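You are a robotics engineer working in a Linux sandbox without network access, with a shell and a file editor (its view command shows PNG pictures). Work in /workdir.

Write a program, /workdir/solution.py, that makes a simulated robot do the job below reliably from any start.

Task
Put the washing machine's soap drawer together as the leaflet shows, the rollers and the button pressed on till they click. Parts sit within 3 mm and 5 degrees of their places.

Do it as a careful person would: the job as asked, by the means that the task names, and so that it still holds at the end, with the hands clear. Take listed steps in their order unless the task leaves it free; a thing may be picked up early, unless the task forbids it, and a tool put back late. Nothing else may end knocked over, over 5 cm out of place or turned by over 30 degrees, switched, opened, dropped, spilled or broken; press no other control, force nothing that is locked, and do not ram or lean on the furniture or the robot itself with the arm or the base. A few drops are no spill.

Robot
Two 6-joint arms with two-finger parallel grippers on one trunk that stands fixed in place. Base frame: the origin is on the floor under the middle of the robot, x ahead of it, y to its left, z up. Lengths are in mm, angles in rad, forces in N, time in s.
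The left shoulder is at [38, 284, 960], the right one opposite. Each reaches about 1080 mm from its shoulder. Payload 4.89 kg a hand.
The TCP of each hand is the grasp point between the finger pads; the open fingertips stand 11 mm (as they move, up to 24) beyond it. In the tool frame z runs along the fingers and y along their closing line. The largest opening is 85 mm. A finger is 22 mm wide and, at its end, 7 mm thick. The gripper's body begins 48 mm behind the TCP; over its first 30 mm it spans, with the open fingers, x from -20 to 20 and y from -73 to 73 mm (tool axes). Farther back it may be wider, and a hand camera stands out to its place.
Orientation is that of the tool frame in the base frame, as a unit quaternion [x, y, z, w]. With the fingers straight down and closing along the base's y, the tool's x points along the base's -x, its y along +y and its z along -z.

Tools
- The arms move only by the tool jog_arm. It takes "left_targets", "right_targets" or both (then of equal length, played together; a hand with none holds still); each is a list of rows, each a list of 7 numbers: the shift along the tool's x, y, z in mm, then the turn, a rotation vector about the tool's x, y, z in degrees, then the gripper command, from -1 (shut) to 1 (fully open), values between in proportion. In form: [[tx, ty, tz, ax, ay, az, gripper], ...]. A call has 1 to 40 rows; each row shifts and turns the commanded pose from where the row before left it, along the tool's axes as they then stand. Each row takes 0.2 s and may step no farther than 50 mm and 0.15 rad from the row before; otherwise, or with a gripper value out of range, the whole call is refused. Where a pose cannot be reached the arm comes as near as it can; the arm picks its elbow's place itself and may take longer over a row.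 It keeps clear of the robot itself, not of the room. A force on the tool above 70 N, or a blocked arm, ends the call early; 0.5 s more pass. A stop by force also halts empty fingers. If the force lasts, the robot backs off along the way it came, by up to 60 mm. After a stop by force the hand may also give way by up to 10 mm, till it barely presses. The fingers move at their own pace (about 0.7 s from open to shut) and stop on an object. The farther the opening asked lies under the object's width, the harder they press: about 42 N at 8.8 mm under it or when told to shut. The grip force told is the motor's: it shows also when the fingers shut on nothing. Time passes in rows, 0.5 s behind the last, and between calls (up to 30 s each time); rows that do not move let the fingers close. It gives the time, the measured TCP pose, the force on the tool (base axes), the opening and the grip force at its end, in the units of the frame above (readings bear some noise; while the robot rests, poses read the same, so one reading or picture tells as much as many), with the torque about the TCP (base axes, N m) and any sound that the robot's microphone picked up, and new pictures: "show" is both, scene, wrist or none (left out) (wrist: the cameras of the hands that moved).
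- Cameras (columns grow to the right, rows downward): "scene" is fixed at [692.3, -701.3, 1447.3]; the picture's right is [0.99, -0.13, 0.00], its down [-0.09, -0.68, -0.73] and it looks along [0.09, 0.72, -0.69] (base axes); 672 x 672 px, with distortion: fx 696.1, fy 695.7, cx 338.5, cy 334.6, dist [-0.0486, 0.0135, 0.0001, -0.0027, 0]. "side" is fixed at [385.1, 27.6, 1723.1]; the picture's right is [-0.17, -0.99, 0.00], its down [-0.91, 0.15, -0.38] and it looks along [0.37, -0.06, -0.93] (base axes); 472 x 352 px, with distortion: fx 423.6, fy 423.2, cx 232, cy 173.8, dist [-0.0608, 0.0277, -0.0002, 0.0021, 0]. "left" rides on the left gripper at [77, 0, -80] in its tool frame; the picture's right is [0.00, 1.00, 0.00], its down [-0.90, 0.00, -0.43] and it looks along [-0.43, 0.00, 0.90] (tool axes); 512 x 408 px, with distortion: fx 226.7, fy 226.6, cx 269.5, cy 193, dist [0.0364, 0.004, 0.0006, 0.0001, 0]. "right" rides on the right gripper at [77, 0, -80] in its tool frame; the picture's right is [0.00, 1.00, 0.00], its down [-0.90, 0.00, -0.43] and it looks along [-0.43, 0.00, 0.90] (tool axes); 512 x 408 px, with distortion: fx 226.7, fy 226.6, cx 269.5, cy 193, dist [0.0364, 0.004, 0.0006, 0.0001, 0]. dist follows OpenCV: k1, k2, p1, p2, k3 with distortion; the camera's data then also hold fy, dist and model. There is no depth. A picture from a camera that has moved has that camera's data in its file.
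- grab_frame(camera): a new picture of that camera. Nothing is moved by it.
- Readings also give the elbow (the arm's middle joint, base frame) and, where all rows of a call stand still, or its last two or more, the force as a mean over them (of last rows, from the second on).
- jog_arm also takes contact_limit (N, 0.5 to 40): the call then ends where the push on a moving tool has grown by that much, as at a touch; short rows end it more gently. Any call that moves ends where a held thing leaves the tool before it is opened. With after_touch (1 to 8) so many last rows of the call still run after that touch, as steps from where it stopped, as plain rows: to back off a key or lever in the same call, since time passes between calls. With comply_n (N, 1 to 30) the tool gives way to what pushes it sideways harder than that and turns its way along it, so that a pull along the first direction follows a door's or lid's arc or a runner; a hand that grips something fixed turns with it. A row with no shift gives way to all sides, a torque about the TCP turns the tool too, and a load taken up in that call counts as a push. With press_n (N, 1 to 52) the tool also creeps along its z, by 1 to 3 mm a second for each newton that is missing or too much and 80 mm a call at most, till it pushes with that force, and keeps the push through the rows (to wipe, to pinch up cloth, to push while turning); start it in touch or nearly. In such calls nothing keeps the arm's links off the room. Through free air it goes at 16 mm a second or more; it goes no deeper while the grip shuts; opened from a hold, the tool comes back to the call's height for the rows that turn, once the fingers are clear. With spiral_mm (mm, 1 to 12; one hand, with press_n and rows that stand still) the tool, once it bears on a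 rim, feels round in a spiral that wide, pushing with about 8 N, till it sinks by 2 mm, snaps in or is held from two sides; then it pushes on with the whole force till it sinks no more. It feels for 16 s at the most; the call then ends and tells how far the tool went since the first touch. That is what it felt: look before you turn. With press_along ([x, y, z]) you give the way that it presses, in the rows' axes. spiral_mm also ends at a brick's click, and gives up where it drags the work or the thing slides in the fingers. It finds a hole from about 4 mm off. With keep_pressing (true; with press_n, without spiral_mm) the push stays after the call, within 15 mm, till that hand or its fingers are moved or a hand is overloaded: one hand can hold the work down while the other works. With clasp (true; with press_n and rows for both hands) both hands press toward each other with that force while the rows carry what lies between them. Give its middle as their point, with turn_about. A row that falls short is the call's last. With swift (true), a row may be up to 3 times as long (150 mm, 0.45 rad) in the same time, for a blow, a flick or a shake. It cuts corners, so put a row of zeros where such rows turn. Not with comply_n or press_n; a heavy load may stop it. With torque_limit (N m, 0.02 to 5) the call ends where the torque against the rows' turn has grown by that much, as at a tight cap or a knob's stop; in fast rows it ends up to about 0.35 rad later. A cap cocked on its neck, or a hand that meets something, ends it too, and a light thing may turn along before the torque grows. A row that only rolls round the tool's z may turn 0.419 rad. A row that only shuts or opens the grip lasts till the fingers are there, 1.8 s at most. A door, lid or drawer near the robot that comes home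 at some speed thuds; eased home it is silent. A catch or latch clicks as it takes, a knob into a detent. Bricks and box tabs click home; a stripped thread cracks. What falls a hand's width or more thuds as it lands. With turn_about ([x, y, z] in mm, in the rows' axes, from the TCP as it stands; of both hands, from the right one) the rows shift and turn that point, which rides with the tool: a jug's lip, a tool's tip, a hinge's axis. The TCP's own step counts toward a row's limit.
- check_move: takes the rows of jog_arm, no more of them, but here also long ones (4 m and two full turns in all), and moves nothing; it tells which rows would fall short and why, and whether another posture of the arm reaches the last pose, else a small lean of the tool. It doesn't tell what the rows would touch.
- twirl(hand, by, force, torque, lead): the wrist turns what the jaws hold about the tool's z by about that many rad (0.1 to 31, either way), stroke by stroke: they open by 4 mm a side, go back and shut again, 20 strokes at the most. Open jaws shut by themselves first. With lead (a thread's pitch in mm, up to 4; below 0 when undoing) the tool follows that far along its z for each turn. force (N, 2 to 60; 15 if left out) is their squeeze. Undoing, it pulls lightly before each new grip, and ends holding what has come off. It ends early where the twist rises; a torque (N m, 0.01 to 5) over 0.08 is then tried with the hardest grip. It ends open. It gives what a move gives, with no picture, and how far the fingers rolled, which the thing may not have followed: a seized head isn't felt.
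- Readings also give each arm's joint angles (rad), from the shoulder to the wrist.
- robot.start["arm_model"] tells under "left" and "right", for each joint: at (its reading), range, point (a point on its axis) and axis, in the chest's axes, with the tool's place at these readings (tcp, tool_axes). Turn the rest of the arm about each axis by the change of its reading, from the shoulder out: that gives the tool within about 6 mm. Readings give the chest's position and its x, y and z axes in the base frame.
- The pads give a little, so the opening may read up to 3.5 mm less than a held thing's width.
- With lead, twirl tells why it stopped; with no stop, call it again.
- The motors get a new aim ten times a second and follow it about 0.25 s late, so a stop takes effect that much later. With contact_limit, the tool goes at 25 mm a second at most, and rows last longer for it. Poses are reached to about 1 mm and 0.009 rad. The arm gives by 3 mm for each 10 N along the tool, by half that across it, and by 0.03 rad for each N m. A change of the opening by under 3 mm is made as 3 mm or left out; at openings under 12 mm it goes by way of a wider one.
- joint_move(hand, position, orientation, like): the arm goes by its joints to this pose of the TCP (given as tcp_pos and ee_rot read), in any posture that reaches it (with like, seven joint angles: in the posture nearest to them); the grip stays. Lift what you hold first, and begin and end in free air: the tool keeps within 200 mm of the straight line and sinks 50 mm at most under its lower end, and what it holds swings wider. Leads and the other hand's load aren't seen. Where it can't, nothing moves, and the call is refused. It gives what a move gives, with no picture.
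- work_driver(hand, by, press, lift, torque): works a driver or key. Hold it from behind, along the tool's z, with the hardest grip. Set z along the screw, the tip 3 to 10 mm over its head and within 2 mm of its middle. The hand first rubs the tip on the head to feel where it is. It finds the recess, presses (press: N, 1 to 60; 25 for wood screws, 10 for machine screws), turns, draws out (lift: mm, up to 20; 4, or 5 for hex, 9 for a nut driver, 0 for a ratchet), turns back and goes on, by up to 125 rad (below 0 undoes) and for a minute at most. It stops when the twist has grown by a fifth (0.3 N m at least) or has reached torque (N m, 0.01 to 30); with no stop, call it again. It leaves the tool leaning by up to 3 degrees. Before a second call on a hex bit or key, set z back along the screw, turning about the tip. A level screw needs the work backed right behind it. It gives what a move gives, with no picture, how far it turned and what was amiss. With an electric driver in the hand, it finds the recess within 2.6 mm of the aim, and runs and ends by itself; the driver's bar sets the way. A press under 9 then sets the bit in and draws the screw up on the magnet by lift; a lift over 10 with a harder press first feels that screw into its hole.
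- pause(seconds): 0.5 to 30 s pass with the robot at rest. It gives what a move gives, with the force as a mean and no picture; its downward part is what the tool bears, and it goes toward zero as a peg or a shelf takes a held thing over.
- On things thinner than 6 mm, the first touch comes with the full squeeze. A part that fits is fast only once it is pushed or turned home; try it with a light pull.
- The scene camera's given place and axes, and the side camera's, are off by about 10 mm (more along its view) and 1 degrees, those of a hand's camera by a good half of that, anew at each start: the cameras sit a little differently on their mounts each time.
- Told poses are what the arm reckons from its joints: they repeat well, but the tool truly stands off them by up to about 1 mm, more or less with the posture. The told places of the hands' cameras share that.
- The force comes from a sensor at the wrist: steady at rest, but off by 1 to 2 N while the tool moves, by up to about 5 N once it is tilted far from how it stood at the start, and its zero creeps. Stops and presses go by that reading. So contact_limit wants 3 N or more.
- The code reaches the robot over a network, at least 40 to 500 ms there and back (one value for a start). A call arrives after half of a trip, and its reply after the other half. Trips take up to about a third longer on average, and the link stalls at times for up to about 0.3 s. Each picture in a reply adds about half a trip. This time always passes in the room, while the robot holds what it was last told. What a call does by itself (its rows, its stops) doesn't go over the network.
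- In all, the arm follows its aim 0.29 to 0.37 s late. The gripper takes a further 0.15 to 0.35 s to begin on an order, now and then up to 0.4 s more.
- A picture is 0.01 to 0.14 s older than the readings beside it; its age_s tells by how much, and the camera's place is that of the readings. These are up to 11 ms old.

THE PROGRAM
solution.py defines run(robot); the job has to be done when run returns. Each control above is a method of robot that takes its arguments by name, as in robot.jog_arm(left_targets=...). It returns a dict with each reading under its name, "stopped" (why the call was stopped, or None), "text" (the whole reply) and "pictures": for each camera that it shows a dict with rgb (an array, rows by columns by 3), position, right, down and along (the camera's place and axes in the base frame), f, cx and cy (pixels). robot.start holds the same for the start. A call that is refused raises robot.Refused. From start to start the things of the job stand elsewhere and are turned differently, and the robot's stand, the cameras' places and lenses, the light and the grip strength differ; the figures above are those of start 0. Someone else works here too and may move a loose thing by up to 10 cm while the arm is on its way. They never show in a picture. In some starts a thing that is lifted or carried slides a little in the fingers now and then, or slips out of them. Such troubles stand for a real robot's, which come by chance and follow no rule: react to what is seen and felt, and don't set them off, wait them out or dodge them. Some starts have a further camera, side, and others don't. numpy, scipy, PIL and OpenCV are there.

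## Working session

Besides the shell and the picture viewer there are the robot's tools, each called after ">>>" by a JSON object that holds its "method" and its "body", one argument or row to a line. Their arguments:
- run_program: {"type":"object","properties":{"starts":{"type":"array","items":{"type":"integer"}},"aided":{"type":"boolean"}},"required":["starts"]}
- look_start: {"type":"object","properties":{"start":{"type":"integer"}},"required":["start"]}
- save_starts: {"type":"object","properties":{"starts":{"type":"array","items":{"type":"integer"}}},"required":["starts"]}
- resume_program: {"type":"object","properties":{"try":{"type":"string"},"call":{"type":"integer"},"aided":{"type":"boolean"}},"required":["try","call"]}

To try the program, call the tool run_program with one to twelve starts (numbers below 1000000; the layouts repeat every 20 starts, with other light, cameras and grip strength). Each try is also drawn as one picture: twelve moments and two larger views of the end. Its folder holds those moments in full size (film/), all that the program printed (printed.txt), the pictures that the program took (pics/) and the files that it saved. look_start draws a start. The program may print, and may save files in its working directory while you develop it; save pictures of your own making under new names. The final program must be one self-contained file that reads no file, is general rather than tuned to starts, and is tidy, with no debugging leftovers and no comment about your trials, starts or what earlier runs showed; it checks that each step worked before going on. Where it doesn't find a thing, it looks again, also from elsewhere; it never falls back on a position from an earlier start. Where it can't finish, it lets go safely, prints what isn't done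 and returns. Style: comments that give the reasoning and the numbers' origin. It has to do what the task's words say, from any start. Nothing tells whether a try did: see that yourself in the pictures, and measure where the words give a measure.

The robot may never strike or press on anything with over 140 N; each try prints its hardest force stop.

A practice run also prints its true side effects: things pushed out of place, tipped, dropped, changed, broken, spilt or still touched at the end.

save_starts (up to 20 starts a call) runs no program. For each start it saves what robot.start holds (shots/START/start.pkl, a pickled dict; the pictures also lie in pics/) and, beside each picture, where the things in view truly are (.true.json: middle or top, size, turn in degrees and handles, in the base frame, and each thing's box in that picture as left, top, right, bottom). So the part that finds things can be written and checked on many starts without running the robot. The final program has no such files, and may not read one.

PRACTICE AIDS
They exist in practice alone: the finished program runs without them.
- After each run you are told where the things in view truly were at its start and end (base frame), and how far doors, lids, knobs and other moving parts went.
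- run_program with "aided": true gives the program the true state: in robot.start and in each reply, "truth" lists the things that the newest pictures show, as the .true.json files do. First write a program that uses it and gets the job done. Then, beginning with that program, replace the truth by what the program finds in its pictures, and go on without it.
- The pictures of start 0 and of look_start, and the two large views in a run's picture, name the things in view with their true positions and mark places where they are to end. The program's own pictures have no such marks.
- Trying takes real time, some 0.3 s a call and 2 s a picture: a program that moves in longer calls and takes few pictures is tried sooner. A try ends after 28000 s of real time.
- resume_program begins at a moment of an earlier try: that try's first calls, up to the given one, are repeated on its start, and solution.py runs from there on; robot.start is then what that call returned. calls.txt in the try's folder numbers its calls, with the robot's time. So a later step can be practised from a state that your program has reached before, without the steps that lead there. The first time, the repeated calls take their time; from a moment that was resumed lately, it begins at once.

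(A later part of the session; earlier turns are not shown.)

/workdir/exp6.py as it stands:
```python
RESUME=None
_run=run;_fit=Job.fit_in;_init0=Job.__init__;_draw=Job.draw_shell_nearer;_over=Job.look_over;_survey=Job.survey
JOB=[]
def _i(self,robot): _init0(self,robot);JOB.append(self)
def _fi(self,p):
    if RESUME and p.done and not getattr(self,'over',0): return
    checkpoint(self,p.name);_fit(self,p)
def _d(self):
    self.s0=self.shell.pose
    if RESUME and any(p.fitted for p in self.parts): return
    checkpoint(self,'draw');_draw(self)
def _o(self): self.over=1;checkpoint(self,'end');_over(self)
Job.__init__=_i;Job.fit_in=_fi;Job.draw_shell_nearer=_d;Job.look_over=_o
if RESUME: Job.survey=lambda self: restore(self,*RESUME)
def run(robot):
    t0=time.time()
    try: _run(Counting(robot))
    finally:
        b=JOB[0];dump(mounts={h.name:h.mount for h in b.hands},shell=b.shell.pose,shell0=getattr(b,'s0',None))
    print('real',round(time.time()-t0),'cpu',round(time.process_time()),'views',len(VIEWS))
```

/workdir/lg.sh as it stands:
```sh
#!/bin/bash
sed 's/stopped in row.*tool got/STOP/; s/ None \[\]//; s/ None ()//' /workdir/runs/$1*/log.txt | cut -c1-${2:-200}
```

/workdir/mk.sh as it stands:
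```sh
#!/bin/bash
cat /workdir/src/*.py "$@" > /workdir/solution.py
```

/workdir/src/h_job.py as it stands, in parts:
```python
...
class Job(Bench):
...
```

```bash
cd /workdir && grep -n -A14 "===== pink insert" runs/023_start3115/log.txt | cut -c1-200; echo; grep -n -A14 "===== pink insert" runs/020_start3115/log.txt | cut -c1-200 | head -40; sed -n 36,48p runs/020_start3115/calls.txt | cut -c1-150
```

```text
24:[31] ===== pink insert left 1.32 <-0.0 0.0 55.8 yaw 0.0 lean [ 0. -0.]> None
25-[32] confirm 0.96 0.96 240 <724.03 394.54 743.83 yaw 161.05 rv [ 0.01 -0.01]>
26-[33] confirm 0.99 0.99 328 <723.97 394.55 743.87 yaw 161.17 rv [ 0.   -0.04]>
27-[33] gripped 44.00 [-0.53  0.14  0.23] [-0.58 -0.33  0.29 -0.24 -0.02  0.12]
28-[34] held 0.96 [-0.31  0.26 -0.23  0.01 -0.18  0.12] 44.00
29-[34] seat 0.01 0
30-[35] held 0.95 [-0.49  0.41  0.13  0.01 -0.27 -0.01] 44.00
31-[35] shell 0.96 514 [-0.56 -0.39 -0.16 -0.   -0.05 -0.  ]
32-[36] held 0.95 [-0.17  0.45 -0.02 -0.1  -0.23 -0.03] 44.00
33-[36] shell 0.97 411 [-0.19 -0.05  0.02  0.01 -0.01  0.  ]
34-[36] lowered True <0.05 -0.76 18.07 yaw -0.03 rv [-0.24  0.11]> [ 0.18  0.01 -2.53] stopped in row 8 (left hand): the force on the tool changed by as much as was asked; the commanded pose now lies 
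35-[36]    push <800.6 119.3 817.7 yaw 0.5 lean [-0.3  0.2]> [ 0.18  0.01 -2.53] 0 44.00
36-[36]    push <800.8 119.3 817.2 yaw 0.5 lean [-0.3  0.3]> [ 0.28 -0.29  0.27] 0 44.00
37-[36]    push <800.9 119.3 817.0 yaw 0.5 lean [-0.3  0.3]> [-1.02  0.31  5.87] 0 44.00
38-[36]    push <801.0 119.3 816.6 yaw 0.5 lean [-0.3  0.2]> [-1.52  0.41  8.77] 0 44.00

24:[30] ===== pink insert left 1.32 <-0.0 0.0 55.8 yaw 0.0 lean [ 0. -0.]> None
25-[31] confirm 0.98 0.98 240 <723.99 394.51 743.62 yaw 161.16 rv [0.02 0.01]>
26-[32] confirm 0.99 0.99 328 <724.10 394.48 743.35 yaw 161.16 rv [ 0.01 -0.01]>
27-[32] gripped 44.00 [-0.4   0.26  0.33] [ 0.37 -0.09 -0.32  0.08 -0.22  0.2 ]
28-[33] held 0.95 [-0.12  0.5  -0.34  0.15 -0.29  0.  ] 44.00
29-[33] seat 0.24 0
30-[33] stopped stopped in row 8 (left hand): the held thing left the tool; the commanded pose is now the measured one <801.3 118.1 881.1 yaw 0.2 lean [0.5 0.1]> 34.40 ()
31-[33] TROUBLE pink insert the left hand did not get there: stopped in row 8 (left hand): the held thing left the tool; the commanded pose is now the measured one
32-[36] look for pink insert ((0.41 0.43 0.94 1232 <797.29 124.52 771.18 yaw 9.48 rv [17.96  9.45]>) (0.41 0.43 0.94 1232 <797.27 124.40 772.36 yaw 9.58 rv [17.9   9.54]>))
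33-[46] find pink insert ((0.33 0.34 0.54 1058 <882.84 515.02 740.37 yaw 45.49 rv [0. 0.]>) (0.30 0.32 0.92 1666 <801.48 120.43 769.59 yaw 0.34 rv [10.01  0.07]>))
34-[46] find blue insert ((0.85 0.85 0.93 1676 <823.44 314.43 744.25 yaw -0.14 rv [ 0.   -0.02]>) (0.48 0.49 0.84 1646 <815.96 314.58 744.44 yaw 178.91 rv [ 0.01 -0.01]>))
35-[46] find panel ((0.65 0.85 0.94 878 <813.13 -119.72 744.01 yaw 2.41 rv [0. 0.]>) (0.40 0.52 0.74 1246 <813.32 -124.02 758.65 yaw -177.38 rv [ 0.21 -3.12]>))
36-[46] find flap ((0.79 0.79 0.80 654 <747.02 -172.64 744.45 yaw 2.81 rv [-0.   -0.01]>) (0.00 0.67 0.00 263 <570.96 -16.84 742.68 yaw -1.88 rv [0.   0.01]>))
37-[46] find pink cover ((0.86 0.86 0.86 522 <882.44 519.90 739.55 yaw 39.63 rv [ 0.   -0.01]>) (0.48 0.49 0.83 508 <890.05 526.22 739.18 yaw 40.98 rv [-3.9   3.16]>))
38-[46] find blue cover ((0.83 0.83 0.81 845 <735.39 314.54 744.16 yaw 0.08 rv [-0.01  0.  ]>) (0.46 0.46 0.78 805 <734.20 317.85 747.43 yaw 3.32 rv [10.34  5.14]>))
--
71:[66] ===== pink insert left 1.99 <-0.0 0.0 55.8 yaw 0.0 lean [ 0. -0.]> None
72-[67] confirm 0.45 0.45 328 <881.77 522.31 729.81 yaw 40.42 rv [-1.71 14.74]>
73-[68] confirm 0.28 0.28 328 <882.01 523.17 726.23 yaw 39.08 rv [-1.36 14.78]>
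74-[68] TROUBLE pink insert it is not where it was
75-[71] look for pink insert ((0.94 0.94 0.69 54 <801.32 120.15 773.49 yaw 1.63 rv [0.01 0.  ]>) (0.92 0.92 0.69 75 <798.84 121.21 773.72 yaw -3.83 rv [0.95 3.81]>))
76:[71] ===== pink insert left 1.27 <-0.0 0.0 55.8 yaw 0.0 lean [ 0. -0.]> None
77-[72] confirm 0.28 0.31 236 <799.10 119.39 776.85 yaw 0.62 rv [0.01 0.01]>
78-[72] TROUBLE pink insert it is not where it was
79-[75] look for pink insert ((0.35 0.39 0.98 1170 <798.87 124.36 770.00 yaw 2.68 rv [12.26  3.84]>) (0.35 0.39 0.98 1168 <798.88 124.40 769.79 yaw 2.74 rv [12.32  3.7 ]>))
80-[85] find pink insert ((0.34 0.35 0.53 1089 <882.83 513.22 740.86 yaw 49.54 rv [0. 0.]>) (0.30 0.33 0.95 1460 <800.57 127.27 759.74 yaw 5.03 rv [26.16  5.6 ]>))
81-[85] find blue insert ((0.81 0.81 0.93 1666 <823.50 314.34 744.25 yaw -0.14 rv [-0.01 -0.02]>) (0.47 0.48 0.83 1639 <814.84 314.52 744.39 yaw 178.94 rv [ 0.01 -0.  ]>))
82-[85] find panel ((0.65 0.83 0.94 876 <813.14 -119.79 743.90 yaw 2.41 rv [0.   0.01]>) (0.43 0.58 0.92 1279 <804.77 -120.30 743.36 yaw -177.64 rv [0.   0.02]>))
83-[85] find flap ((0.81 0.81 0.80 652 <747.02 -172.60 744.17 yaw 2.86 rv [-0. -0.]>) (0.00 0.69 0.00 173 <571.51 41.12 741.97 yaw 0.64 rv [-0. -0.]>))
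84-[85] find pink cover ((0.86 0.86 0.85 519 <882.53 519.83 739.60 yaw 39.69 rv [ 0. -0.]>) (0.48 0.50 0.81 501 <890.16 526.25 739.34 yaw 41.07 rv [-3.39  2.92]>))
85-[85] find blue cover ((0.80 0.80 0.82 846 <735.57 314.41 744.07 yaw -0.06 rv [-0.01  0.  ]>) (0.38 0.42 0.68 770 <722.88 314.43 744.28 yaw -0.51 rv [-0.  0.]>))
86-[85] find button ((0.73 0.73 0.90 444 <685.04 -125.22 744.42 yaw -0.71 rv [ 0. -0.]>) (0.00 0.39 0.00 441 <689.91 -186.33 738.78 yaw -0.73 rv [-0. -0.]>))
87-[85] find comb ((0.66 0.71 0.79 715 <742.58 -72.91 744.63 yaw 2.90 rv [-0. -0.]>) (0.41 0.54 0.92 158 <567.52 -271.00 741.95 yaw -0.14 rv [-4.7  -2.53]>))
88-[85] find tube in the pink insert ((0.53 0.86 0.99 281 <665.58 404.57 743.78 yaw 0.82 rv [0. 0.]>) (0.52 0.86 0.99 407 <665.48 314.56 744.11 yaw 2.38 rv [0. 0.]>))
89-[85] find tube in the blue insert ((0.52 0.86 0.99 407 <665.48 314.56 744.11 yaw 2.38 rv [0. 0.]>) (0.39 0.56 0.67 461 <1015.92 182.35 740.80 yaw -0.59 rv [2.34 3.75]>))
90-[85] find left roller ((0.81 0.81 0.99 449 <682.13 -65.69 743.57 yaw 0.71 rv [-0. -0.]>) (0.76 0.77 0.97 430 <687.65 -185.53 743.40 yaw 2.53 rv [-0. -0.]>))
--
105:[95] ===== pink insert left 1.30 <-0.0 0.0 55.8 yaw 0.0 lean [ 0. -0.]> None
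106-[96] confirm 0.32 0.39 192 <884.87 521.34 741.93 yaw 39.94 rv [ 3.66 -4.97]>
107-[96] TROUBLE pink insert it is not where it was
36 135.3 s jog_arm
37 136.6 s jog_arm
38 137.7 s jog_arm
39 140.2 s jog_arm
40 142.9 s jog_arm
41 145.7 s jog_arm
42 155.1 s jog_arm
43 157.5 s jog_arm
44 159.1 s jog_arm
45 160.9 s jog_arm
46 162.4 s jog_arm
47 163.9 s jog_arm
48 165.0 s jog_arm
```

```bash
cd /workdir && grep -n checkpoint runs/020_start3115/log.txt | head -3; sed -n 40,58p runs/020_start3115/calls.txt | cut -c1-150; ls runs/020_start3115
```

```text
15:[25] checkpoint 28 draw
23:[30] checkpoint 41 pink insert
40 142.9 s jog_arm
41 145.7 s jog_arm
42 155.1 s jog_arm
43 157.5 s jog_arm
44 159.1 s jog_arm
45 160.9 s jog_arm
46 162.4 s jog_arm
47 163.9 s jog_arm
48 165.0 s jog_arm
49 166.3 s jog_arm
50 168.5 s jog_arm
51 169.4 s jog_arm
52 171.2 s jog_arm
53 172.4 s jog_arm
54 175.2 s jog_arm
55 177.9 s jog_arm
56 180.7 s jog_arm
57 190.9 s jog_arm
58 194.0 s jog_arm
S.pkl
calls.txt
film.png
log.txt
printed.txt
solution.py
```

```bash
cd /workdir && cat > exp10.py <<'EOF'
_restore=restore
def restore(b,run,n):
    _restore(b,run,n)
    for h in b.hands: h.aim=h.tool;h.opening=h.width
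    b.parts[0].pose=None;b.parts[0].astray=True
RESUME=("020_start3115",41)
Job.survey=lambda self: restore(self,*RESUME)
Job.draw_shell_nearer=lambda self: None
EOF
./mk.sh dbg.py exp6.py exp10.py
```

```text
(no output)
```

>>> {"method": "resume_program", "body": {
  "try": "020_start3115",
  "call": 49,
  "aided": true
}}

```text
start 3115: the program ran to its end; ended at 996 s after 340 calls; force stops 0; side effects: none; picture: runs/024_start3115/film.png
truly, at the start (base frame, mm): soap drawer shell middle [806.0, 119.0, 765.0], turned -90.0 degrees; blue softener insert middle [824.0, 315.0, 766.0], turned -90.0 degrees; white siphon tube middle [666.0, 315.0, 774.0], turned -90.0 degrees; blue softener cover middle [736.0, 315.0, 750.0], turned -90.0 degrees; pink bleach insert middle [724.0, 395.0, 766.0], turned 71.0 degrees; white siphon tube middle [666.0, 405.0, 774.0], turned -90.0 degrees; pink bleach cover middle [883.0, 520.0, 747.0], turned -51.0 degrees; blue liquid flap middle [747.0, -173.0, 772.0], turned -87.0 degrees; grey prewash comb middle [743.0, -73.0, 772.0], turned -87.0 degrees; white front panel middle [813.0, -120.0, 778.0], turned -87.0 degrees; black guide roller middle [682.0, -66.0, 751.0], turned -87.0 degrees; black guide roller middle [688.0, -186.0, 751.0], turned -87.0 degrees; orange release button middle [685.0, -126.0, 752.0], turned -87.0 degrees; panel tray middle [745.0, -123.0, 749.0], turned -87.0 degrees; cup tray middle [750.0, 360.0, 746.0], turned -90.0 degrees
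truly, at the end (base frame, mm): soap drawer shell middle [766.0, 119.0, 765.0], turned -90.0 degrees; blue softener insert middle [717.0, 118.0, 766.0], turned -89.0 degrees; white siphon tube middle [717.0, 118.0, 780.0], turned -111.0 degrees; blue softener cover middle [717.0, 118.0, 788.0], turned -89.0 degrees; pink bleach insert middle [803.0, 119.0, 766.0], turned 90.0 degrees; white siphon tube middle [803.0, 119.0, 780.0], turned -119.0 degrees; pink bleach cover middle [803.0, 120.0, 788.0], turned -89.0 degrees; blue liquid flap middle [798.0, 170.0, 772.0], turned -90.0 degrees; grey prewash comb middle [748.0, 68.0, 772.0], turned -89.0 degrees; white front panel middle [652.0, 118.0, 774.0], turned -89.0 degrees; black guide roller middle [858.0, 212.0, 770.0], turned -144.0 degrees; black guide roller middle [860.0, 28.0, 770.0], turned -133.0 degrees; orange release button middle [856.0, 120.0, 784.0], turned -60.0 degrees; cup tray middle [750.0, 360.0, 746.0], turned -90.0 degrees
blue insert: it is not where it was
The soap drawer is put together.
real 1227 cpu 270 views 123
```

```bash
cd /workdir && ./lg.sh 024 190 | grep -v "push <" | head -48
```

```text
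[-1] checkpoint 41 pink insert
[3] shell 0.94 3012 [-0.54 -0.54 -0.41 -0.01  0.01  0.01]
[3] fallen pink insert 0.29 0.37 0.43 360 [801.82 116.75 756.18] 7.95 [-0.13 -0.06  0.99]
[7] shell 0.95 2433 [ 0.04  0.05  0.04  0.04 -0.01 -0.  ]
[7] fallen pink insert 0.22 0.37 0.34 614 [776.97 129.7  771.85] 160.23 [ 0.33 -0.05 -0.94]
[11] shell 0.94 2587 [ 0.73  0.54  0.45  0.03 -0.   -0.05]
[11] fallen pink insert 0.19 0.41 0.25 438 [793.75 108.31 774.49] 85.81 [-0.    1.    0.07]
[15] shell 0.95 3461 [-0.73 -0.59 -0.36 -0.04  0.06  0.03]
[15] fallen pink insert 0.34 0.43 0.50 859 [700.39 344.56 789.03] 141.47 [-0.21 -0.58 -0.78]
[19] fallen pink insert 0.13 0.26 0.27 741 [787.87  98.52 777.36] 35.07 [-0.54  0.19  0.82]
[23] fallen pink insert 0.93 0.93 0.91 567 [723.88 394.79 765.43] 0.48 [0.01 0.   1.  ]
[27] fallen pink insert 0.95 0.95 0.97 1276 [724.21 394.93 765.93] 0.24 [-0.  0.  1.]
[27] ===== pink insert left 1.32 <-0.0 0.0 55.8 yaw 0.0 lean [ 0. -0.]> None
[27] gripped 44.00 [-0.45  0.27  0.35] [ 0.03  0.12 -0.03  0.04  0.    0.04]
[28] held 0.95 [-0.38  0.27  0.15  0.06  0.07 -0.06] 44.00
[28] seat 0.01 0
[29]    other 0.09 [-0.46  0.48  6.57  0.09 -0.11 -0.13]
[29] held 0.88 [ 0.29  0.47  5.03  0.13 -0.38 -0.1 ] 44.00
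[29] shell 0.97 510 [ 0.05  0.14  0.11 -0.03 -0.05  0.01]
[30] held 0.89 [ 0.33  0.19  5.17  0.21 -0.22 -0.06] 44.00
[30] shell 0.98 411 [-0.13 -0.25 -0.1   0.01 -0.01  0.03]
[30] lowered True <-0.43 0.40 19.54 yaw -0.07 rv [-0.1   0.11]> [ 0.11  0.54 -2.29] STOP
[30] pushed <0.50 0.49 1.44 yaw 0.05 rv [-0.1  -0.58]>
[32] shell 0.94 1241 [ 0.03  0.15  0.03  0.01  0.01 -0.02]
[32] inspect 0.85 0.99 452 [ 0.86  0.3   0.09 -0.01 -0.09 -0.04]
[32] checkpoint 102 blue insert
[32] ===== blue insert left 1.26 <-0.0 0.0 55.8 yaw 0.0 lean [ 0. -0.]> None
[33] confirm 0.95 0.95 238 <823.95 314.30 743.37 yaw -0.02 rv [-0.01 -0.03]>
[34] confirm 0.00 0.11 328 <820.03 314.28 746.04 yaw 1.74 rv [-0.   -0.03]>
[34] TROUBLE blue insert it is not where it was
[38] look for blue insert ((0.97 0.97 0.97 1290 <822.27 365.50 743.64 yaw 0.45 rv [ 0.02 -0.01]>) (0.45 0.51 0.89 1290 <831.70 365.94 743.60 yaw -0.03 rv [ 0.52 -3.16]>))
[38] ===== blue insert left 1.27 <-0.0 0.0 55.8 yaw 0.0 lean [ 0. -0.]> None
[39] confirm 0.96 0.96 240 <822.57 365.49 743.30 yaw 0.49 rv [ 0.02 -0.01]>
[40] confirm 0.99 0.99 328 <822.63 365.35 743.47 yaw 0.40 rv [ 0.01 -0.04]>
[40] gripped 44.00 [-0.71  0.2   0.58] [ 0.18  0.22  0.1  -0.23 -0.16 -0.02]
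[41] held 0.95 [ 0.05  0.34  0.2  -0.16 -0.3   0.02] 44.00
[41] seat 0.01 0
[42] held 0.95 [-0.39  0.42  0.03 -0.17 -0.28  0.  ] 44.00
[42] shell 0.97 394 [ 0.13  0.17  0.   -0.01  0.01  0.02]
[43] held 0.95 [-0.33  0.36 -0.02 -0.22 -0.23  0.06] 44.00
[43] shell 0.95 415 [-0.06 -0.06  0.13  0.   -0.02 -0.06]
[43] lowered True <-0.10 -0.16 18.73 yaw 0.22 rv [-0.13  0.05]> [ 0.19  0.03 -1.2 ] STOP
[43] pushed <0.94 -0.45 -0.07 yaw 0.11 rv [ 0.1  -0.41]>
[45] shell 0.96 1260 [-0.83  0.34 -0.05  0.   -0.01  0.07]
[45] inspect 0.90 0.93 452 [ 0.86 -0.74  0.2   0.05  0.11  0.02]
[45] checkpoint 139 tube in the pink insert
[45] ===== tube in the pink insert left 0.72 <-0.0 0.0 68.0 yaw 0.0 lean [ 0. -0.]> None
[46] confirm 0.54 0.81 96 <665.39 404.49 745.04 yaw -0.74 rv [ 0. -0.]>
```

View /workdir/runs/024_start3115/film.png

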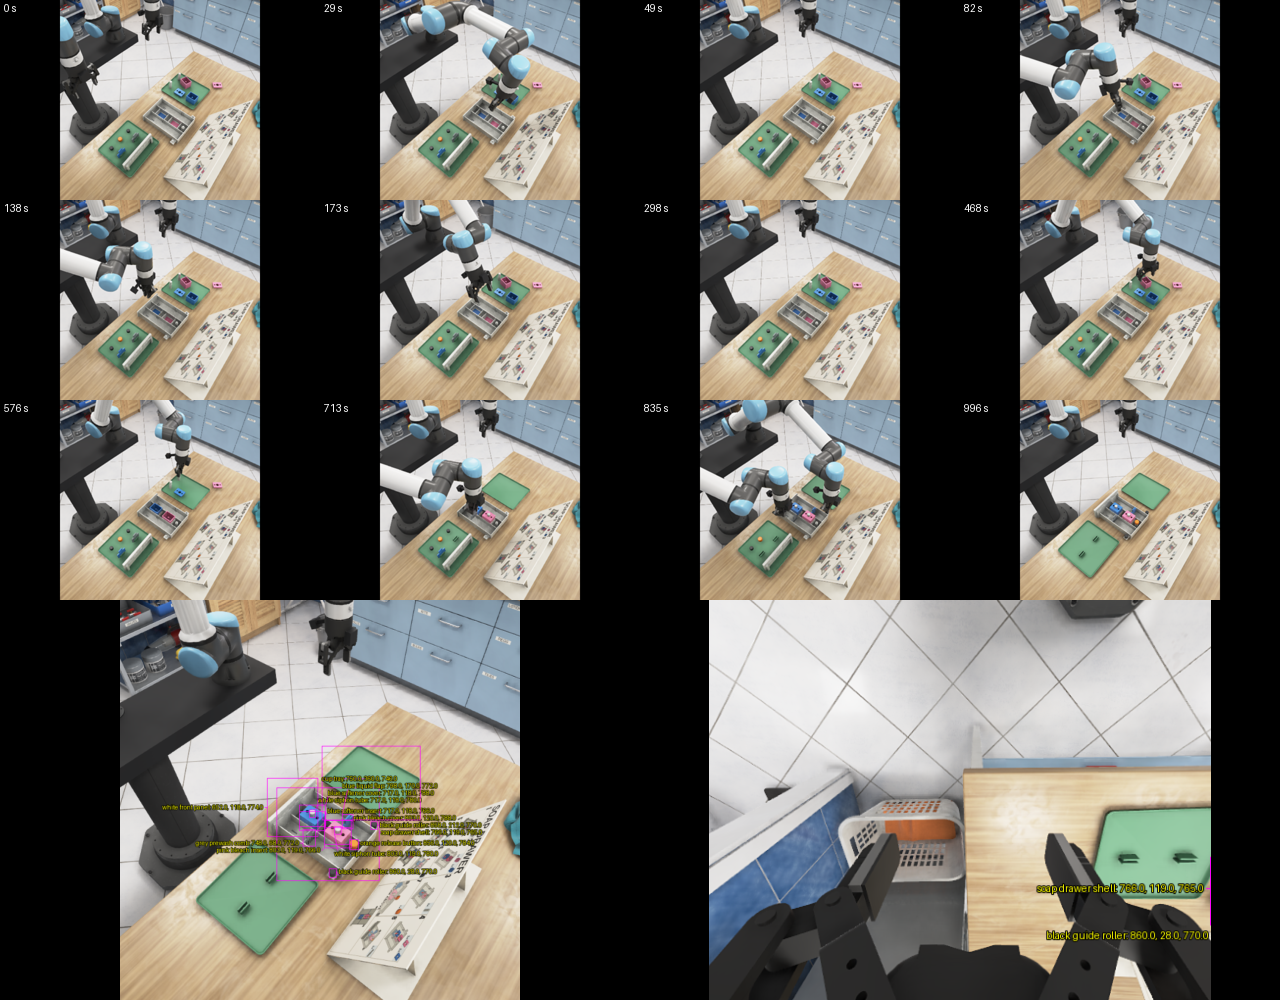

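>>> {"method": "resume_program", "body": {
  "try": "020_start3115",
  "call": 52,
  "aided": true
}}

```text
start 3115: the program ran to its end; ended at 744 s after 285 calls; force stops 0; side effects: none; picture: runs/025_start3115/film.png
truly, at the start (base frame, mm): soap drawer shell middle [806.0, 119.0, 765.0], turned -90.0 degrees; blue softener insert middle [824.0, 315.0, 766.0], turned -90.0 degrees; white siphon tube middle [666.0, 315.0, 774.0], turned -90.0 degrees; blue softener cover middle [736.0, 315.0, 750.0], turned -90.0 degrees; pink bleach insert middle [724.0, 395.0, 766.0], turned 71.0 degrees; white siphon tube middle [666.0, 405.0, 774.0], turned -90.0 degrees; pink bleach cover middle [883.0, 520.0, 747.0], turned -51.0 degrees; blue liquid flap middle [747.0, -173.0, 772.0], turned -87.0 degrees; grey prewash comb middle [743.0, -73.0, 772.0], turned -87.0 degrees; white front panel middle [813.0, -120.0, 778.0], turned -87.0 degrees; black guide roller middle [682.0, -66.0, 751.0], turned -87.0 degrees; black guide roller middle [688.0, -186.0, 751.0], turned -87.0 degrees; orange release button middle [685.0, -126.0, 752.0], turned -87.0 degrees; panel tray middle [745.0, -123.0, 749.0], turned -87.0 degrees; cup tray middle [750.0, 360.0, 746.0], turned -90.0 degrees
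truly, at the end (base frame, mm): soap drawer shell middle [767.0, 119.0, 765.0], turned -90.0 degrees; blue softener insert middle [718.0, 118.0, 766.0], turned -90.0 degrees; white siphon tube middle [719.0, 118.0, 780.0], turned -110.0 degrees; blue softener cover middle [718.0, 118.0, 788.0], turned -90.0 degrees; pink bleach insert middle [804.0, 119.0, 766.0], turned 90.0 degrees; white siphon tube middle [805.0, 119.0, 780.0], turned -119.0 degrees; pink bleach cover middle [805.0, 118.0, 788.0], turned -90.0 degrees; blue liquid flap middle [799.0, 168.0, 772.0], turned -90.0 degrees; grey prewash comb middle [749.0, 68.0, 772.0], turned -90.0 degrees; white front panel middle [654.0, 118.0, 774.0], turned -90.0 degrees; black guide roller middle [860.0, 211.0, 770.0], turned 35.0 degrees; black guide roller middle [860.0, 27.0, 770.0], turned -148.0 degrees; orange release button middle [857.0, 119.0, 784.0], turned -59.0 degrees; cup tray middle [750.0, 360.0, 746.0], turned -90.0 degrees
blue insert: it is not where it was
The soap drawer is put together.
real 795 cpu 90 views 103
```

```bash
cd /workdir && ./lg.sh 025 190 | grep -v "push <" | head -40
```

```text
[-1] checkpoint 41 pink insert
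[3] shell 0.83 3009 [-0.61 -0.58 -0.25 -0.01 -0.    0.03]
[3] fallen pink insert 0.96 0.96 0.99 545 [800.94 119.78 776.5 ] 0.62 [ 0.   -0.01  1.  ]
[7] shell 0.81 2616 [ 0.06 -0.11 -0.11  0.02  0.   -0.01]
[7] fallen pink insert 0.94 0.94 1.00 547 [800.9  119.53 776.41] 0.57 [ 0.01 -0.    1.  ]
[9] shell 0.95 1211 [ 0.02  0.22  0.12 -0.01 -0.02 -0.04]
[9] inspect 0.91 0.98 466 [-0.13  0.21 10.55 -0.28  0.59 -0.69]
[10] shell 1.00 448 [-0.36 -0.06  0.08 -0.    0.01  0.04]
[10] touch left <800.6 122.9 801.2 yaw 0.4 lean [ 0. -0.]> 11.03
[10] pressed 0.33 [-5.82  2.52 32.63] 0
[12] shell 0.95 1185 [ 0.56  0.   -0.03  0.01 -0.03 -0.03]
[12] inspect 0.88 0.98 448 [ 0.69  0.34 -0.03  0.05  0.05 -0.34]
[12] checkpoint 69 blue insert
[12] ===== blue insert left 1.26 <-0.0 0.0 55.8 yaw 0.0 lean [ 0. -0.]> None
[13] confirm 0.94 0.94 240 <823.83 314.47 743.19 yaw -0.10 rv [-0.01 -0.01]>
[14] confirm 0.00 0.14 328 <823.37 314.14 742.16 yaw 1.68 rv [-0.   -0.01]>
[14] TROUBLE blue insert it is not where it was
[18] look for blue insert ((0.97 0.97 0.97 1290 <822.30 365.45 743.67 yaw 0.45 rv [ 0.03 -0.02]>) (0.47 0.53 0.88 1290 <831.74 365.90 743.68 yaw 0.00 rv [ 0.55 -3.51]>))
[18] ===== blue insert left 1.27 <-0.0 0.0 55.8 yaw 0.0 lean [ 0. -0.]> None
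[19] confirm 0.95 0.95 240 <822.42 365.71 743.41 yaw 0.43 rv [ 0.02 -0.03]>
[20] confirm 0.99 0.99 328 <822.70 365.55 743.24 yaw 0.44 rv [ 0.02 -0.05]>
[20] gripped 44.00 [-0.46  0.32  0.36] [ 0.25  0.42  0.07 -0.12  0.18 -0.13]
[21] held 0.96 [-0.17  0.52  0.18 -0.02 -0.23 -0.01] 44.00
[21] seat 0.01 0
[22] held 0.95 [ 0.02  0.42  0.16 -0.01 -0.18 -0.03] 44.00
[22] shell 0.97 398 [-0.15 -0.07 -0.16 -0.01  0.06  0.04]
[23] held 0.95 [-0.26  0.61 -0.06 -0.09 -0.11  0.04] 44.00
[23] shell 0.95 416 [ 0.09  0.14  0.25  0.01 -0.01 -0.03]
[23] lowered True <-0.02 0.30 20.11 yaw -0.03 rv [-0.03  0.16]> [ 0.22  0.08 -0.02] STOP
[23] pushed <1.74 -0.62 -0.19 yaw -0.03 rv [-0.15 -0.41]>
[25] shell 0.95 1258 [-0.19 -0.    0.02  0.01 -0.04 -0.  ]
[25] inspect 0.92 0.92 452 [ 0.9  -0.78  0.15 -0.02  0.25 -0.08]
[25] checkpoint 106 tube in the pink insert
[25] ===== tube in the pink insert left 0.72 <-0.0 0.0 68.0 yaw 0.0 lean [ 0. -0.]> None
[26] confirm 0.52 0.86 104 <665.48 404.33 744.71 yaw -1.22 rv [ 0. -0.]>
[27] confirm 0.62 0.91 137 <665.06 404.34 744.90 yaw -1.83 rv [ 0.   -0.01]>
[27] gripped 15.70 [-0.49  0.25  0.09] [ 0.2  -0.71  0.   -0.2  -0.24  0.04]
[28]    other 0.01 [ 0.22  0.39 -0.15 -0.7  -0.39 -0.01]
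[28] held 0.86 [ 0.03  0.41  0.07 -0.54 -0.11 -0.  ] 15.70
[28] seat 0.00 0
```

```bash
cd /workdir && ./mk.sh dbg.py exp9.py
```

```text
(no output)
```

>>> {"method": "run_program", "body": {
  "starts": [201,205,207,210],
  "aided": true
}}

```text
start 201: the program ran to its end; ended at 2005 s after 632 calls; force stops 0; side effects: none; picture: runs/026_start201/film.png
truly, at the start (base frame, mm): soap drawer shell middle [695.0, 21.0, 765.0], turned -179.0 degrees; blue softener insert middle [824.0, 215.0, 766.0], turned -90.0 degrees; white siphon tube middle [666.0, 215.0, 774.0], turned -90.0 degrees; blue softener cover middle [736.0, 215.0, 750.0], turned -90.0 degrees; pink bleach insert middle [686.0, 407.0, 762.0], turned 83.0 degrees; white siphon tube middle [666.0, 305.0, 774.0], turned -90.0 degrees; pink bleach cover middle [795.0, 314.0, 750.0], turned 165.0 degrees; blue liquid flap middle [751.0, -281.0, 772.0], turned -94.0 degrees; grey prewash comb middle [758.0, -181.0, 772.0], turned -94.0 degrees; white front panel middle [823.0, -236.0, 778.0], turned -94.0 degrees; black guide roller middle [698.0, -167.0, 751.0], turned -94.0 degrees; black guide roller middle [691.0, -287.0, 751.0], turned -94.0 degrees; orange release button middle [694.0, -227.0, 752.0], turned -94.0 degrees; cup tray middle [750.0, 260.0, 746.0], turned -90.0 degrees; panel tray middle [754.0, -231.0, 749.0], turned -94.0 degrees
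truly, at the end (base frame, mm): soap drawer shell middle [695.0, 18.0, 765.0], turned -179.0 degrees; blue softener insert middle [695.0, 68.0, 766.0], turned -179.0 degrees; white siphon tube middle [695.0, 68.0, 780.0], turned 124.0 degrees; blue softener cover middle [695.0, 69.0, 788.0], turned -179.0 degrees; pink bleach insert middle [696.0, -19.0, 766.0], turned 1.0 degrees; white siphon tube middle [696.0, -19.0, 780.0], turned 137.0 degrees; pink bleach cover middle [696.0, -19.0, 788.0], turned 2.0 degrees; blue liquid flap middle [746.0, -14.0, 772.0], turned 1.0 degrees; grey prewash comb middle [645.0, 35.0, 772.0], turned 1.0 degrees; white front panel middle [693.0, 132.0, 774.0], turned -179.0 degrees; black guide roller middle [788.0, -74.0, 770.0], turned -169.0 degrees; black guide roller middle [604.0, -76.0, 770.0], turned -96.0 degrees; orange release button middle [696.0, -72.0, 784.0], turned -6.0 degrees; cup tray middle [750.0, 260.0, 746.0], turned -90.0 degrees; panel tray middle [754.0, -231.0, 749.0], turned -94.0 degrees
blue insert: dropped on purpose
RESULT blue insert True 398 s
tube in the pink insert: dropped on purpose
RESULT tube in the pink insert True 468 s
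tube in the blue insert: dropped on purpose
RESULT tube in the blue insert True 237 s
blue cover: it is not where it was
comb: dropped on purpose
RESULT comb True 597 s
flap: dropped on purpose
RESULT flap True 212 s
left roller: dropped on purpose
RESULT left roller True 233 s
right roller: the fingertips found nothing to press on
right roller: the fingertips found nothing to press on
button: dropped on purpose
RESULT button True 171 s
real 2962 not done []

start 205: the program ran to its end; ended at 1372 s after 448 calls; force stops 0; side effects: none; picture: runs/026_start205/film.png
truly, at the start (base frame, mm): soap drawer shell middle [770.0, -84.0, 765.0], turned -97.0 degrees; blue softener insert middle [837.0, 112.0, 766.0], turned -87.0 degrees; white siphon tube middle [679.0, 104.0, 774.0], turned -87.0 degrees; blue softener cover middle [749.0, 108.0, 750.0], turned -87.0 degrees; pink bleach insert middle [848.0, 332.0, 762.0], turned 108.0 degrees; white siphon tube middle [675.0, 194.0, 774.0], turned -87.0 degrees; pink bleach cover middle [740.0, 303.0, 747.0], turned -34.0 degrees; blue liquid flap middle [714.0, -385.0, 772.0], turned -96.0 degrees; grey prewash comb middle [725.0, -286.0, 772.0], turned -96.0 degrees; white front panel middle [788.0, -342.0, 778.0], turned -96.0 degrees; black guide roller middle [666.0, -269.0, 751.0], turned -96.0 degrees; black guide roller middle [654.0, -389.0, 751.0], turned -96.0 degrees; orange release button middle [660.0, -329.0, 752.0], turned -96.0 degrees; cup tray middle [761.0, 153.0, 746.0], turned -87.0 degrees; panel tray middle [719.0, -335.0, 749.0], turned -96.0 degrees
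truly, at the end (base frame, mm): soap drawer shell middle [775.0, -85.0, 765.0], turned -96.0 degrees; blue softener insert middle [726.0, -80.0, 766.0], turned -96.0 degrees; white siphon tube middle [812.0, -89.0, 780.0], turned -107.0 degrees; blue softener cover middle [726.0, -80.0, 789.0], turned -96.0 degrees; pink bleach insert middle [811.0, -89.0, 766.0], turned 83.0 degrees; white siphon tube middle [726.0, -80.0, 780.0], turned -96.0 degrees; pink bleach cover middle [812.0, -89.0, 788.0], turned -97.0 degrees; blue liquid flap middle [812.0, -38.0, 772.0], turned -96.0 degrees; grey prewash comb middle [752.0, -133.0, 772.0], turned -96.0 degrees; white front panel middle [662.0, -72.0, 774.0], turned -96.0 degrees; black guide roller middle [878.0, -4.0, 770.0], turned -14.0 degrees; black guide roller middle [857.0, -187.0, 770.0], turned 3.0 degrees; orange release button middle [864.0, -95.0, 784.0], turned -106.0 degrees; panel tray middle [719.0, -335.0, 749.0], turned -96.0 degrees
pink insert: dropped on purpose
RESULT pink insert True 959 s
real 2047 not done []

start 207: the program ran to its end; ended at 1255 s after 388 calls; force stops 0; side effects: soap panel on the floor; picture: runs/026_start207/film.png
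truly, at the start (base frame, mm): soap drawer shell middle [693.0, 26.0, 765.0], turned -94.0 degrees; blue softener insert middle [824.0, 215.0, 766.0], turned -90.0 degrees; white siphon tube middle [666.0, 215.0, 774.0], turned -90.0 degrees; blue softener cover middle [736.0, 215.0, 750.0], turned -90.0 degrees; pink bleach insert middle [755.0, 409.0, 762.0], turned 138.0 degrees; white siphon tube middle [666.0, 305.0, 774.0], turned -90.0 degrees; pink bleach cover middle [716.0, 312.0, 750.0], turned -3.0 degrees; blue liquid flap middle [738.0, -285.0, 772.0], turned -92.0 degrees; grey prewash comb middle [741.0, -185.0, 772.0], turned -92.0 degrees; white front panel middle [808.0, -237.0, 778.0], turned -92.0 degrees; black guide roller middle [682.0, -173.0, 751.0], turned -92.0 degrees; black guide roller middle [678.0, -293.0, 751.0], turned -92.0 degrees; orange release button middle [680.0, -233.0, 752.0], turned -92.0 degrees; panel tray middle [740.0, -235.0, 749.0], turned -92.0 degrees; cup tray middle [750.0, 260.0, 746.0], turned -90.0 degrees
truly, at the end (base frame, mm): soap drawer shell middle [693.0, 26.0, 765.0], turned -94.0 degrees; blue softener insert middle [643.0, 29.0, 766.0], turned -94.0 degrees; white siphon tube middle [644.0, 29.0, 780.0], turned -109.0 degrees; blue softener cover middle [644.0, 29.0, 788.0], turned -95.0 degrees; pink bleach insert middle [729.0, 23.0, 766.0], turned 86.0 degrees; white siphon tube middle [729.0, 24.0, 780.0], turned -106.0 degrees; pink bleach cover middle [730.0, 23.0, 788.0], turned -94.0 degrees; blue liquid flap middle [727.0, 74.0, 772.0], turned 86.0 degrees; grey prewash comb middle [671.0, -23.0, 772.0], turned -93.0 degrees; white front panel middle [508.0, -460.0, 11.0], turned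 -116.0 degrees; black guide roller middle [791.0, 112.0, 770.0], turned -155.0 degrees; black guide roller middle [779.0, -72.0, 770.0], turned -138.0 degrees; orange release button middle [782.0, 20.0, 784.0], turned -97.0 degrees; cup tray middle [750.0, 260.0, 746.0], turned -90.0 degrees; panel tray middle [740.0, -235.0, 749.0], turned -92.0 degrees
blue insert: it is not where it was
flap: dropped on purpose
RESULT flap True 265 s
right roller: dropped on purpose
RESULT right roller True 235 s
panel: dropped on purpose
panel: it was not found
gave up on the panel
RESULT panel False 741 s
real 1934 not done ['panel']

start 210: the program ran to its end; ended at 3830 s after 1547 calls; force stops 0; side effects: none; picture: runs/026_start210/film.png
truly, at the start (base frame, mm): soap drawer shell middle [756.0, -33.0, 765.0], turned 98.0 degrees; blue softener insert middle [874.0, 165.0, 766.0], turned -90.0 degrees; white siphon tube middle [716.0, 165.0, 774.0], turned -90.0 degrees; blue softener cover middle [786.0, 165.0, 750.0], turned -90.0 degrees; pink bleach insert middle [792.0, 371.0, 762.0], turned -143.0 degrees; white siphon tube middle [716.0, 255.0, 774.0], turned -90.0 degrees; pink bleach cover middle [824.0, 245.0, 750.0], turned -42.0 degrees; blue liquid flap middle [787.0, -331.0, 772.0], turned -91.0 degrees; grey prewash comb middle [788.0, -231.0, 772.0], turned -91.0 degrees; white front panel middle [856.0, -281.0, 778.0], turned -91.0 degrees; black guide roller middle [728.0, -220.0, 751.0], turned -91.0 degrees; black guide roller middle [727.0, -340.0, 751.0], turned -91.0 degrees; orange release button middle [727.0, -280.0, 752.0], turned -91.0 degrees; cup tray middle [800.0, 210.0, 746.0], turned -90.0 degrees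; panel tray middle [787.0, -281.0, 749.0], turned -91.0 degrees
truly, at the end (base frame, mm): soap drawer shell middle [751.0, -20.0, 765.0], turned 101.0 degrees; blue softener insert middle [800.0, -10.0, 766.0], turned 101.0 degrees; white siphon tube middle [717.0, -28.0, 780.0], turned -94.0 degrees; blue softener cover middle [800.0, -11.0, 788.0], turned -79.0 degrees; pink bleach insert middle [716.0, -28.0, 766.0], turned 101.0 degrees; white siphon tube middle [768.0, 35.0, 752.0], turned -113.0 degrees; pink bleach cover middle [716.0, -28.0, 788.0], turned -80.0 degrees; blue liquid flap middle [728.0, -76.0, 772.0], turned -79.0 degrees; grey prewash comb middle [802.0, -436.0, 768.0], turned 179.0 degrees; white front panel middle [863.0, 1.0, 774.0], turned 101.0 degrees; black guide roller middle [677.0, -128.0, 770.0], turned 44.0 degrees; black guide roller middle [642.0, 52.0, 770.0], turned 12.0 degrees; orange release button middle [662.0, -37.0, 784.0], turned -81.0 degrees; panel tray middle [787.0, -281.0, 749.0], turned -91.0 degrees
truly, parts that move: teal welcome box inner wall turns from 90 (shut) to 0 (open) degrees: -0 at the start, -0 to -0 on the way, -0 at the end
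pink insert: dropped on purpose
RESULT pink insert True 281 s
blue insert: dropped on purpose
RESULT blue insert True 879 s
tube in the blue insert: dropped on purpose
tube in the blue insert: it can't be reached
tube in the blue insert: it can't be reached
tube in the blue insert: it can't be reached
tube in the blue insert: it can't be reached
tube in the blue insert: it can't be reached
tube in the blue insert: it was not found
gave up on the tube in the blue insert
RESULT tube in the blue insert False 1265 s
blue cover: it is not where it was
blue cover: dropped on purpose
RESULT blue cover True 208 s
comb: dropped on purpose
comb: it does not go in
comb: it does not go in
comb: it does not go in
comb: it does not go in
comb: it does not go in
comb: it does not go in
comb: it does not go in
gave up on the comb
RESULT comb False 2356 s
flap: dropped on purpose
RESULT flap True 375 s
left roller: dropped on purpose
RESULT left roller True 385 s
real 6276 not done ['tube in the blue insert', 'comb']
```

```bash
cd /workdir; grep -n -A60 "===== right roller" runs/026_start201/log.txt | cut -c1-200 | head -75
```

```text
391:[217] ===== right roller right 1.41 <-0.0 0.0 28.4 yaw 0.0 lean [ 0. -0.]> None
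392-[218] confirm 0.92 0.92 89 <690.41 -287.57 744.35 yaw 0.68 rv [-0. -0.]>
393-[219] confirm 0.90 0.91 90 <690.19 -287.45 745.08 yaw 1.04 rv [-0. -0.]>
394-[219] gripped 18.00 [-0.63  0.4   1.73] [ 0.54  0.19  0.21 -0.12  0.23  0.17]
395-[220]    other 0.02 [ 0.1  -0.3  -0.32 -0.02 -1.54 -0.  ]
396-[220] held 0.87 [-0.01 -0.29 -0.08 -0.01 -0.1  -0.  ] 18.00
397-[220] seat 0.64 0
398-[221]    other 0.04 [ 0.59 -0.26 -1.19 -0.01 -2.09 -0.  ]
399-[221] held 0.77 [-0.07 -0.25 -0.11 -0.01 -0.1  -0.  ] 18.00
400-[221] shell 0.91 460 [ 0.13 -0.56  0.07 -0.   -0.01 -0.07]
401-[222]    other 0.02 [-0.85 -0.15  0.8  -0.01 -1.19 -0.  ]
402-[222] held 0.83 [-0.1  -0.12 -0.05 -0.01 -0.06 -0.  ] 18.00
403-[222] shell 0.97 189 [ 0.17  0.37  0.09 -0.02  0.01 -0.04]
404-[222] lowered True <0.60 0.14 9.95 yaw -0.00 rv [-0.21 -0.18]> [ 1.14  0.73 -1.37] stopped in row 6 (right hand): the force on the tool changed by as much as was asked; the commanded pose now lies
405-[222]    push <604.8 -75.3 801.3 yaw 0.6 lean [-0.2  0.1]> [ 1.14  0.73 -1.37] 1 18.00
406-[222]    push <604.5 -75.6 798.8 yaw 0.6 lean [-0.2  0.1]> [ 1.04  0.23 -0.87] 1 18.00
407-[222]    push <604.5 -75.6 798.8 yaw 0.6 lean [-0.2  0.1]> [ 1.04  0.23 -0.87] 1 18.00
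408-[222]    push <604.6 -75.4 796.8 yaw 0.6 lean [-0.2  0.1]> [ 0.54  0.43 -0.37] 1 18.00
409-[222]    push <604.7 -75.6 793.4 yaw 0.6 lean [-0.2  0.1]> [ 0.64  0.33 -0.47] 1 18.00
410-[222]    push <604.7 -75.5 792.9 yaw 0.6 lean [-0.2  0.1]> [ 0.04 -0.17  3.13] 1 18.00
411-[222]    push <604.6 -75.4 793.1 yaw 0.6 lean [-0.2  0.1]> [-1.36 -1.17  8.73] 1 18.00
412-[222]    push <604.7 -75.4 793.0 yaw 0.6 lean [-0.2 -0. ]> [-3.36 -2.17 15.83] 1 18.00
413-[222]    push <604.9 -75.3 792.9 yaw 0.6 lean [-0.2 -0. ]> [-4.46 -2.67 20.23] 1 18.00
414-[222] pushed <0.76 0.14 1.55 yaw -0.00 rv [-0.21 -0.29]>
415-[224] shell 0.94 1079 [ 0.06 -0.02  0.07  0.02 -0.    0.2 ]
416-[224] inspect 0.91 0.97 158 [ 0.13 -0.35  1.7   0.28 -1.51 -0.22]
417-[225] shell 0.92 341 [ 0.17 -0.18 -0.21 -0.01  0.01  0.02]
418-[225] TROUBLE right roller the fingertips found nothing to press on
419-[227] shell 0.91 1161 [ 0.45  0.35 -0.04  0.03 -0.03  0.01]
420-[227] inspect 0.87 1.00 155 [-0.01 -0.38  1.66  1.33 -0.39 -0.05]
421-[228] shell 0.93 336 [-0.87  0.07 -0.24 -0.02  0.07 -0.03]
422-[228] TROUBLE right roller the fingertips found nothing to press on
423-[230] shell 0.91 1164 [ 0.62 -0.17  0.27  0.   -0.05  0.02]
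424-[230] inspect 0.90 1.00 157 [ 0.07 -0.43  2.04  1.62 -1.13 -0.05]
425-[231] shell 0.93 341 [-0.22  0.03 -0.06 -0.01  0.01  0.02]
426-[231] touch left <770.6 89.4 804.2 yaw -89.2 lean [0. 0.]> 0.14
427-[231]    push <771.0 89.1 804.3 yaw -89.2 lean [ 0.  -0.2]> [0.29 0.1  1.77] 0 0.00
428-[231]    push <771.0 89.1 804.3 yaw -89.2 lean [ 0.  -0.2]> [-0.71  0.5   5.07] 0 0.00
429-[231]    push <771.0 89.1 804.2 yaw -89.2 lean [ 0.  -0.2]> [-2.11  1.2  10.67] 0 0.00
430-[231] touch right <604.5 -76.0 801.2 yaw 75.8 lean [0. 0.]> 1.32
431-[231]    push <604.9 -76.5 802.5 yaw 75.9 lean [0.  0.2]> [-0.01 -0.45  1.51] 1 0.00
432-[231]    push <605.1 -76.4 802.3 yaw 75.9 lean [0.  0.2]> [-0.81 -0.85  6.41] 1 0.00
433-[231]    push <605.3 -76.2 802.1 yaw 75.9 lean [0.  0.2]> [-2.51 -1.35 11.11] 1 0.00
434-[231]    push <605.0 -75.9 801.8 yaw 75.9 lean [ 0.2 -0. ]> [-2.31 -0.45 15.61] 1 0.00
435-[231]    push <605.0 -75.9 801.6 yaw 75.9 lean [ 0.1 -0.1]> [-1.51 -1.65 21.71] 1 0.00
436-[231]    push <604.9 -76.0 800.9 yaw 75.9 lean [ 0.1 -0.1]> [-2.71 -2.95 24.41] 2 0.00
437-[231] pressed -0.28 [-2.71 -2.95 24.41] 1
438-[233] shell 0.90 1157 [ 0.6   0.46  0.04 -0.02 -0.02  0.03]
439-[233] inspect 0.87 1.00 159 [ 0.03  0.01  0.94  1.83 -0.04  0.01]
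440-[233] checkpoint 568 button
441-[233] ===== button right 1.42 <-0.0 0.0 28.3 yaw 0.0 lean [ 0. -0.]> None
442-[234] confirm 0.73 0.73 91 <694.04 -227.66 746.59 yaw 0.58 rv [-0. -0.]>
443-[235] confirm 0.96 0.96 92 <693.93 -227.59 745.33 yaw 0.57 rv [-0. -0.]>
444-[235] gripped 22.00 [-0.18  0.41  0.86] [ 0.26 -0.37  0.18 -0.11  0.12  0.21]
445-[236] held 0.93 [-0.14 -0.3  -0.36 -0.01 -0.13 -0.  ] 22.00
446-[236] seat 0.37 0
447-[236] DROP button <694.99 -201.66 828.97 yaw 15.17 rv [-0.05 -0.14]> 0 2
448-[236] TROUBLE button dropped on purpose
449-[240] fallen button 0.67 0.67 0.84 345 [ 694.76 -223.36  752.25] 2.18 [-0.03  0.02  1.  ]
450-[244] fallen button 0.74 0.74 0.83 338 [ 694.58 -223.32  752.66] 2.18 [-0.04 -0.01  1.  ]
451-[244]    truth (((694.00 -223.00 752.00) 0))
```

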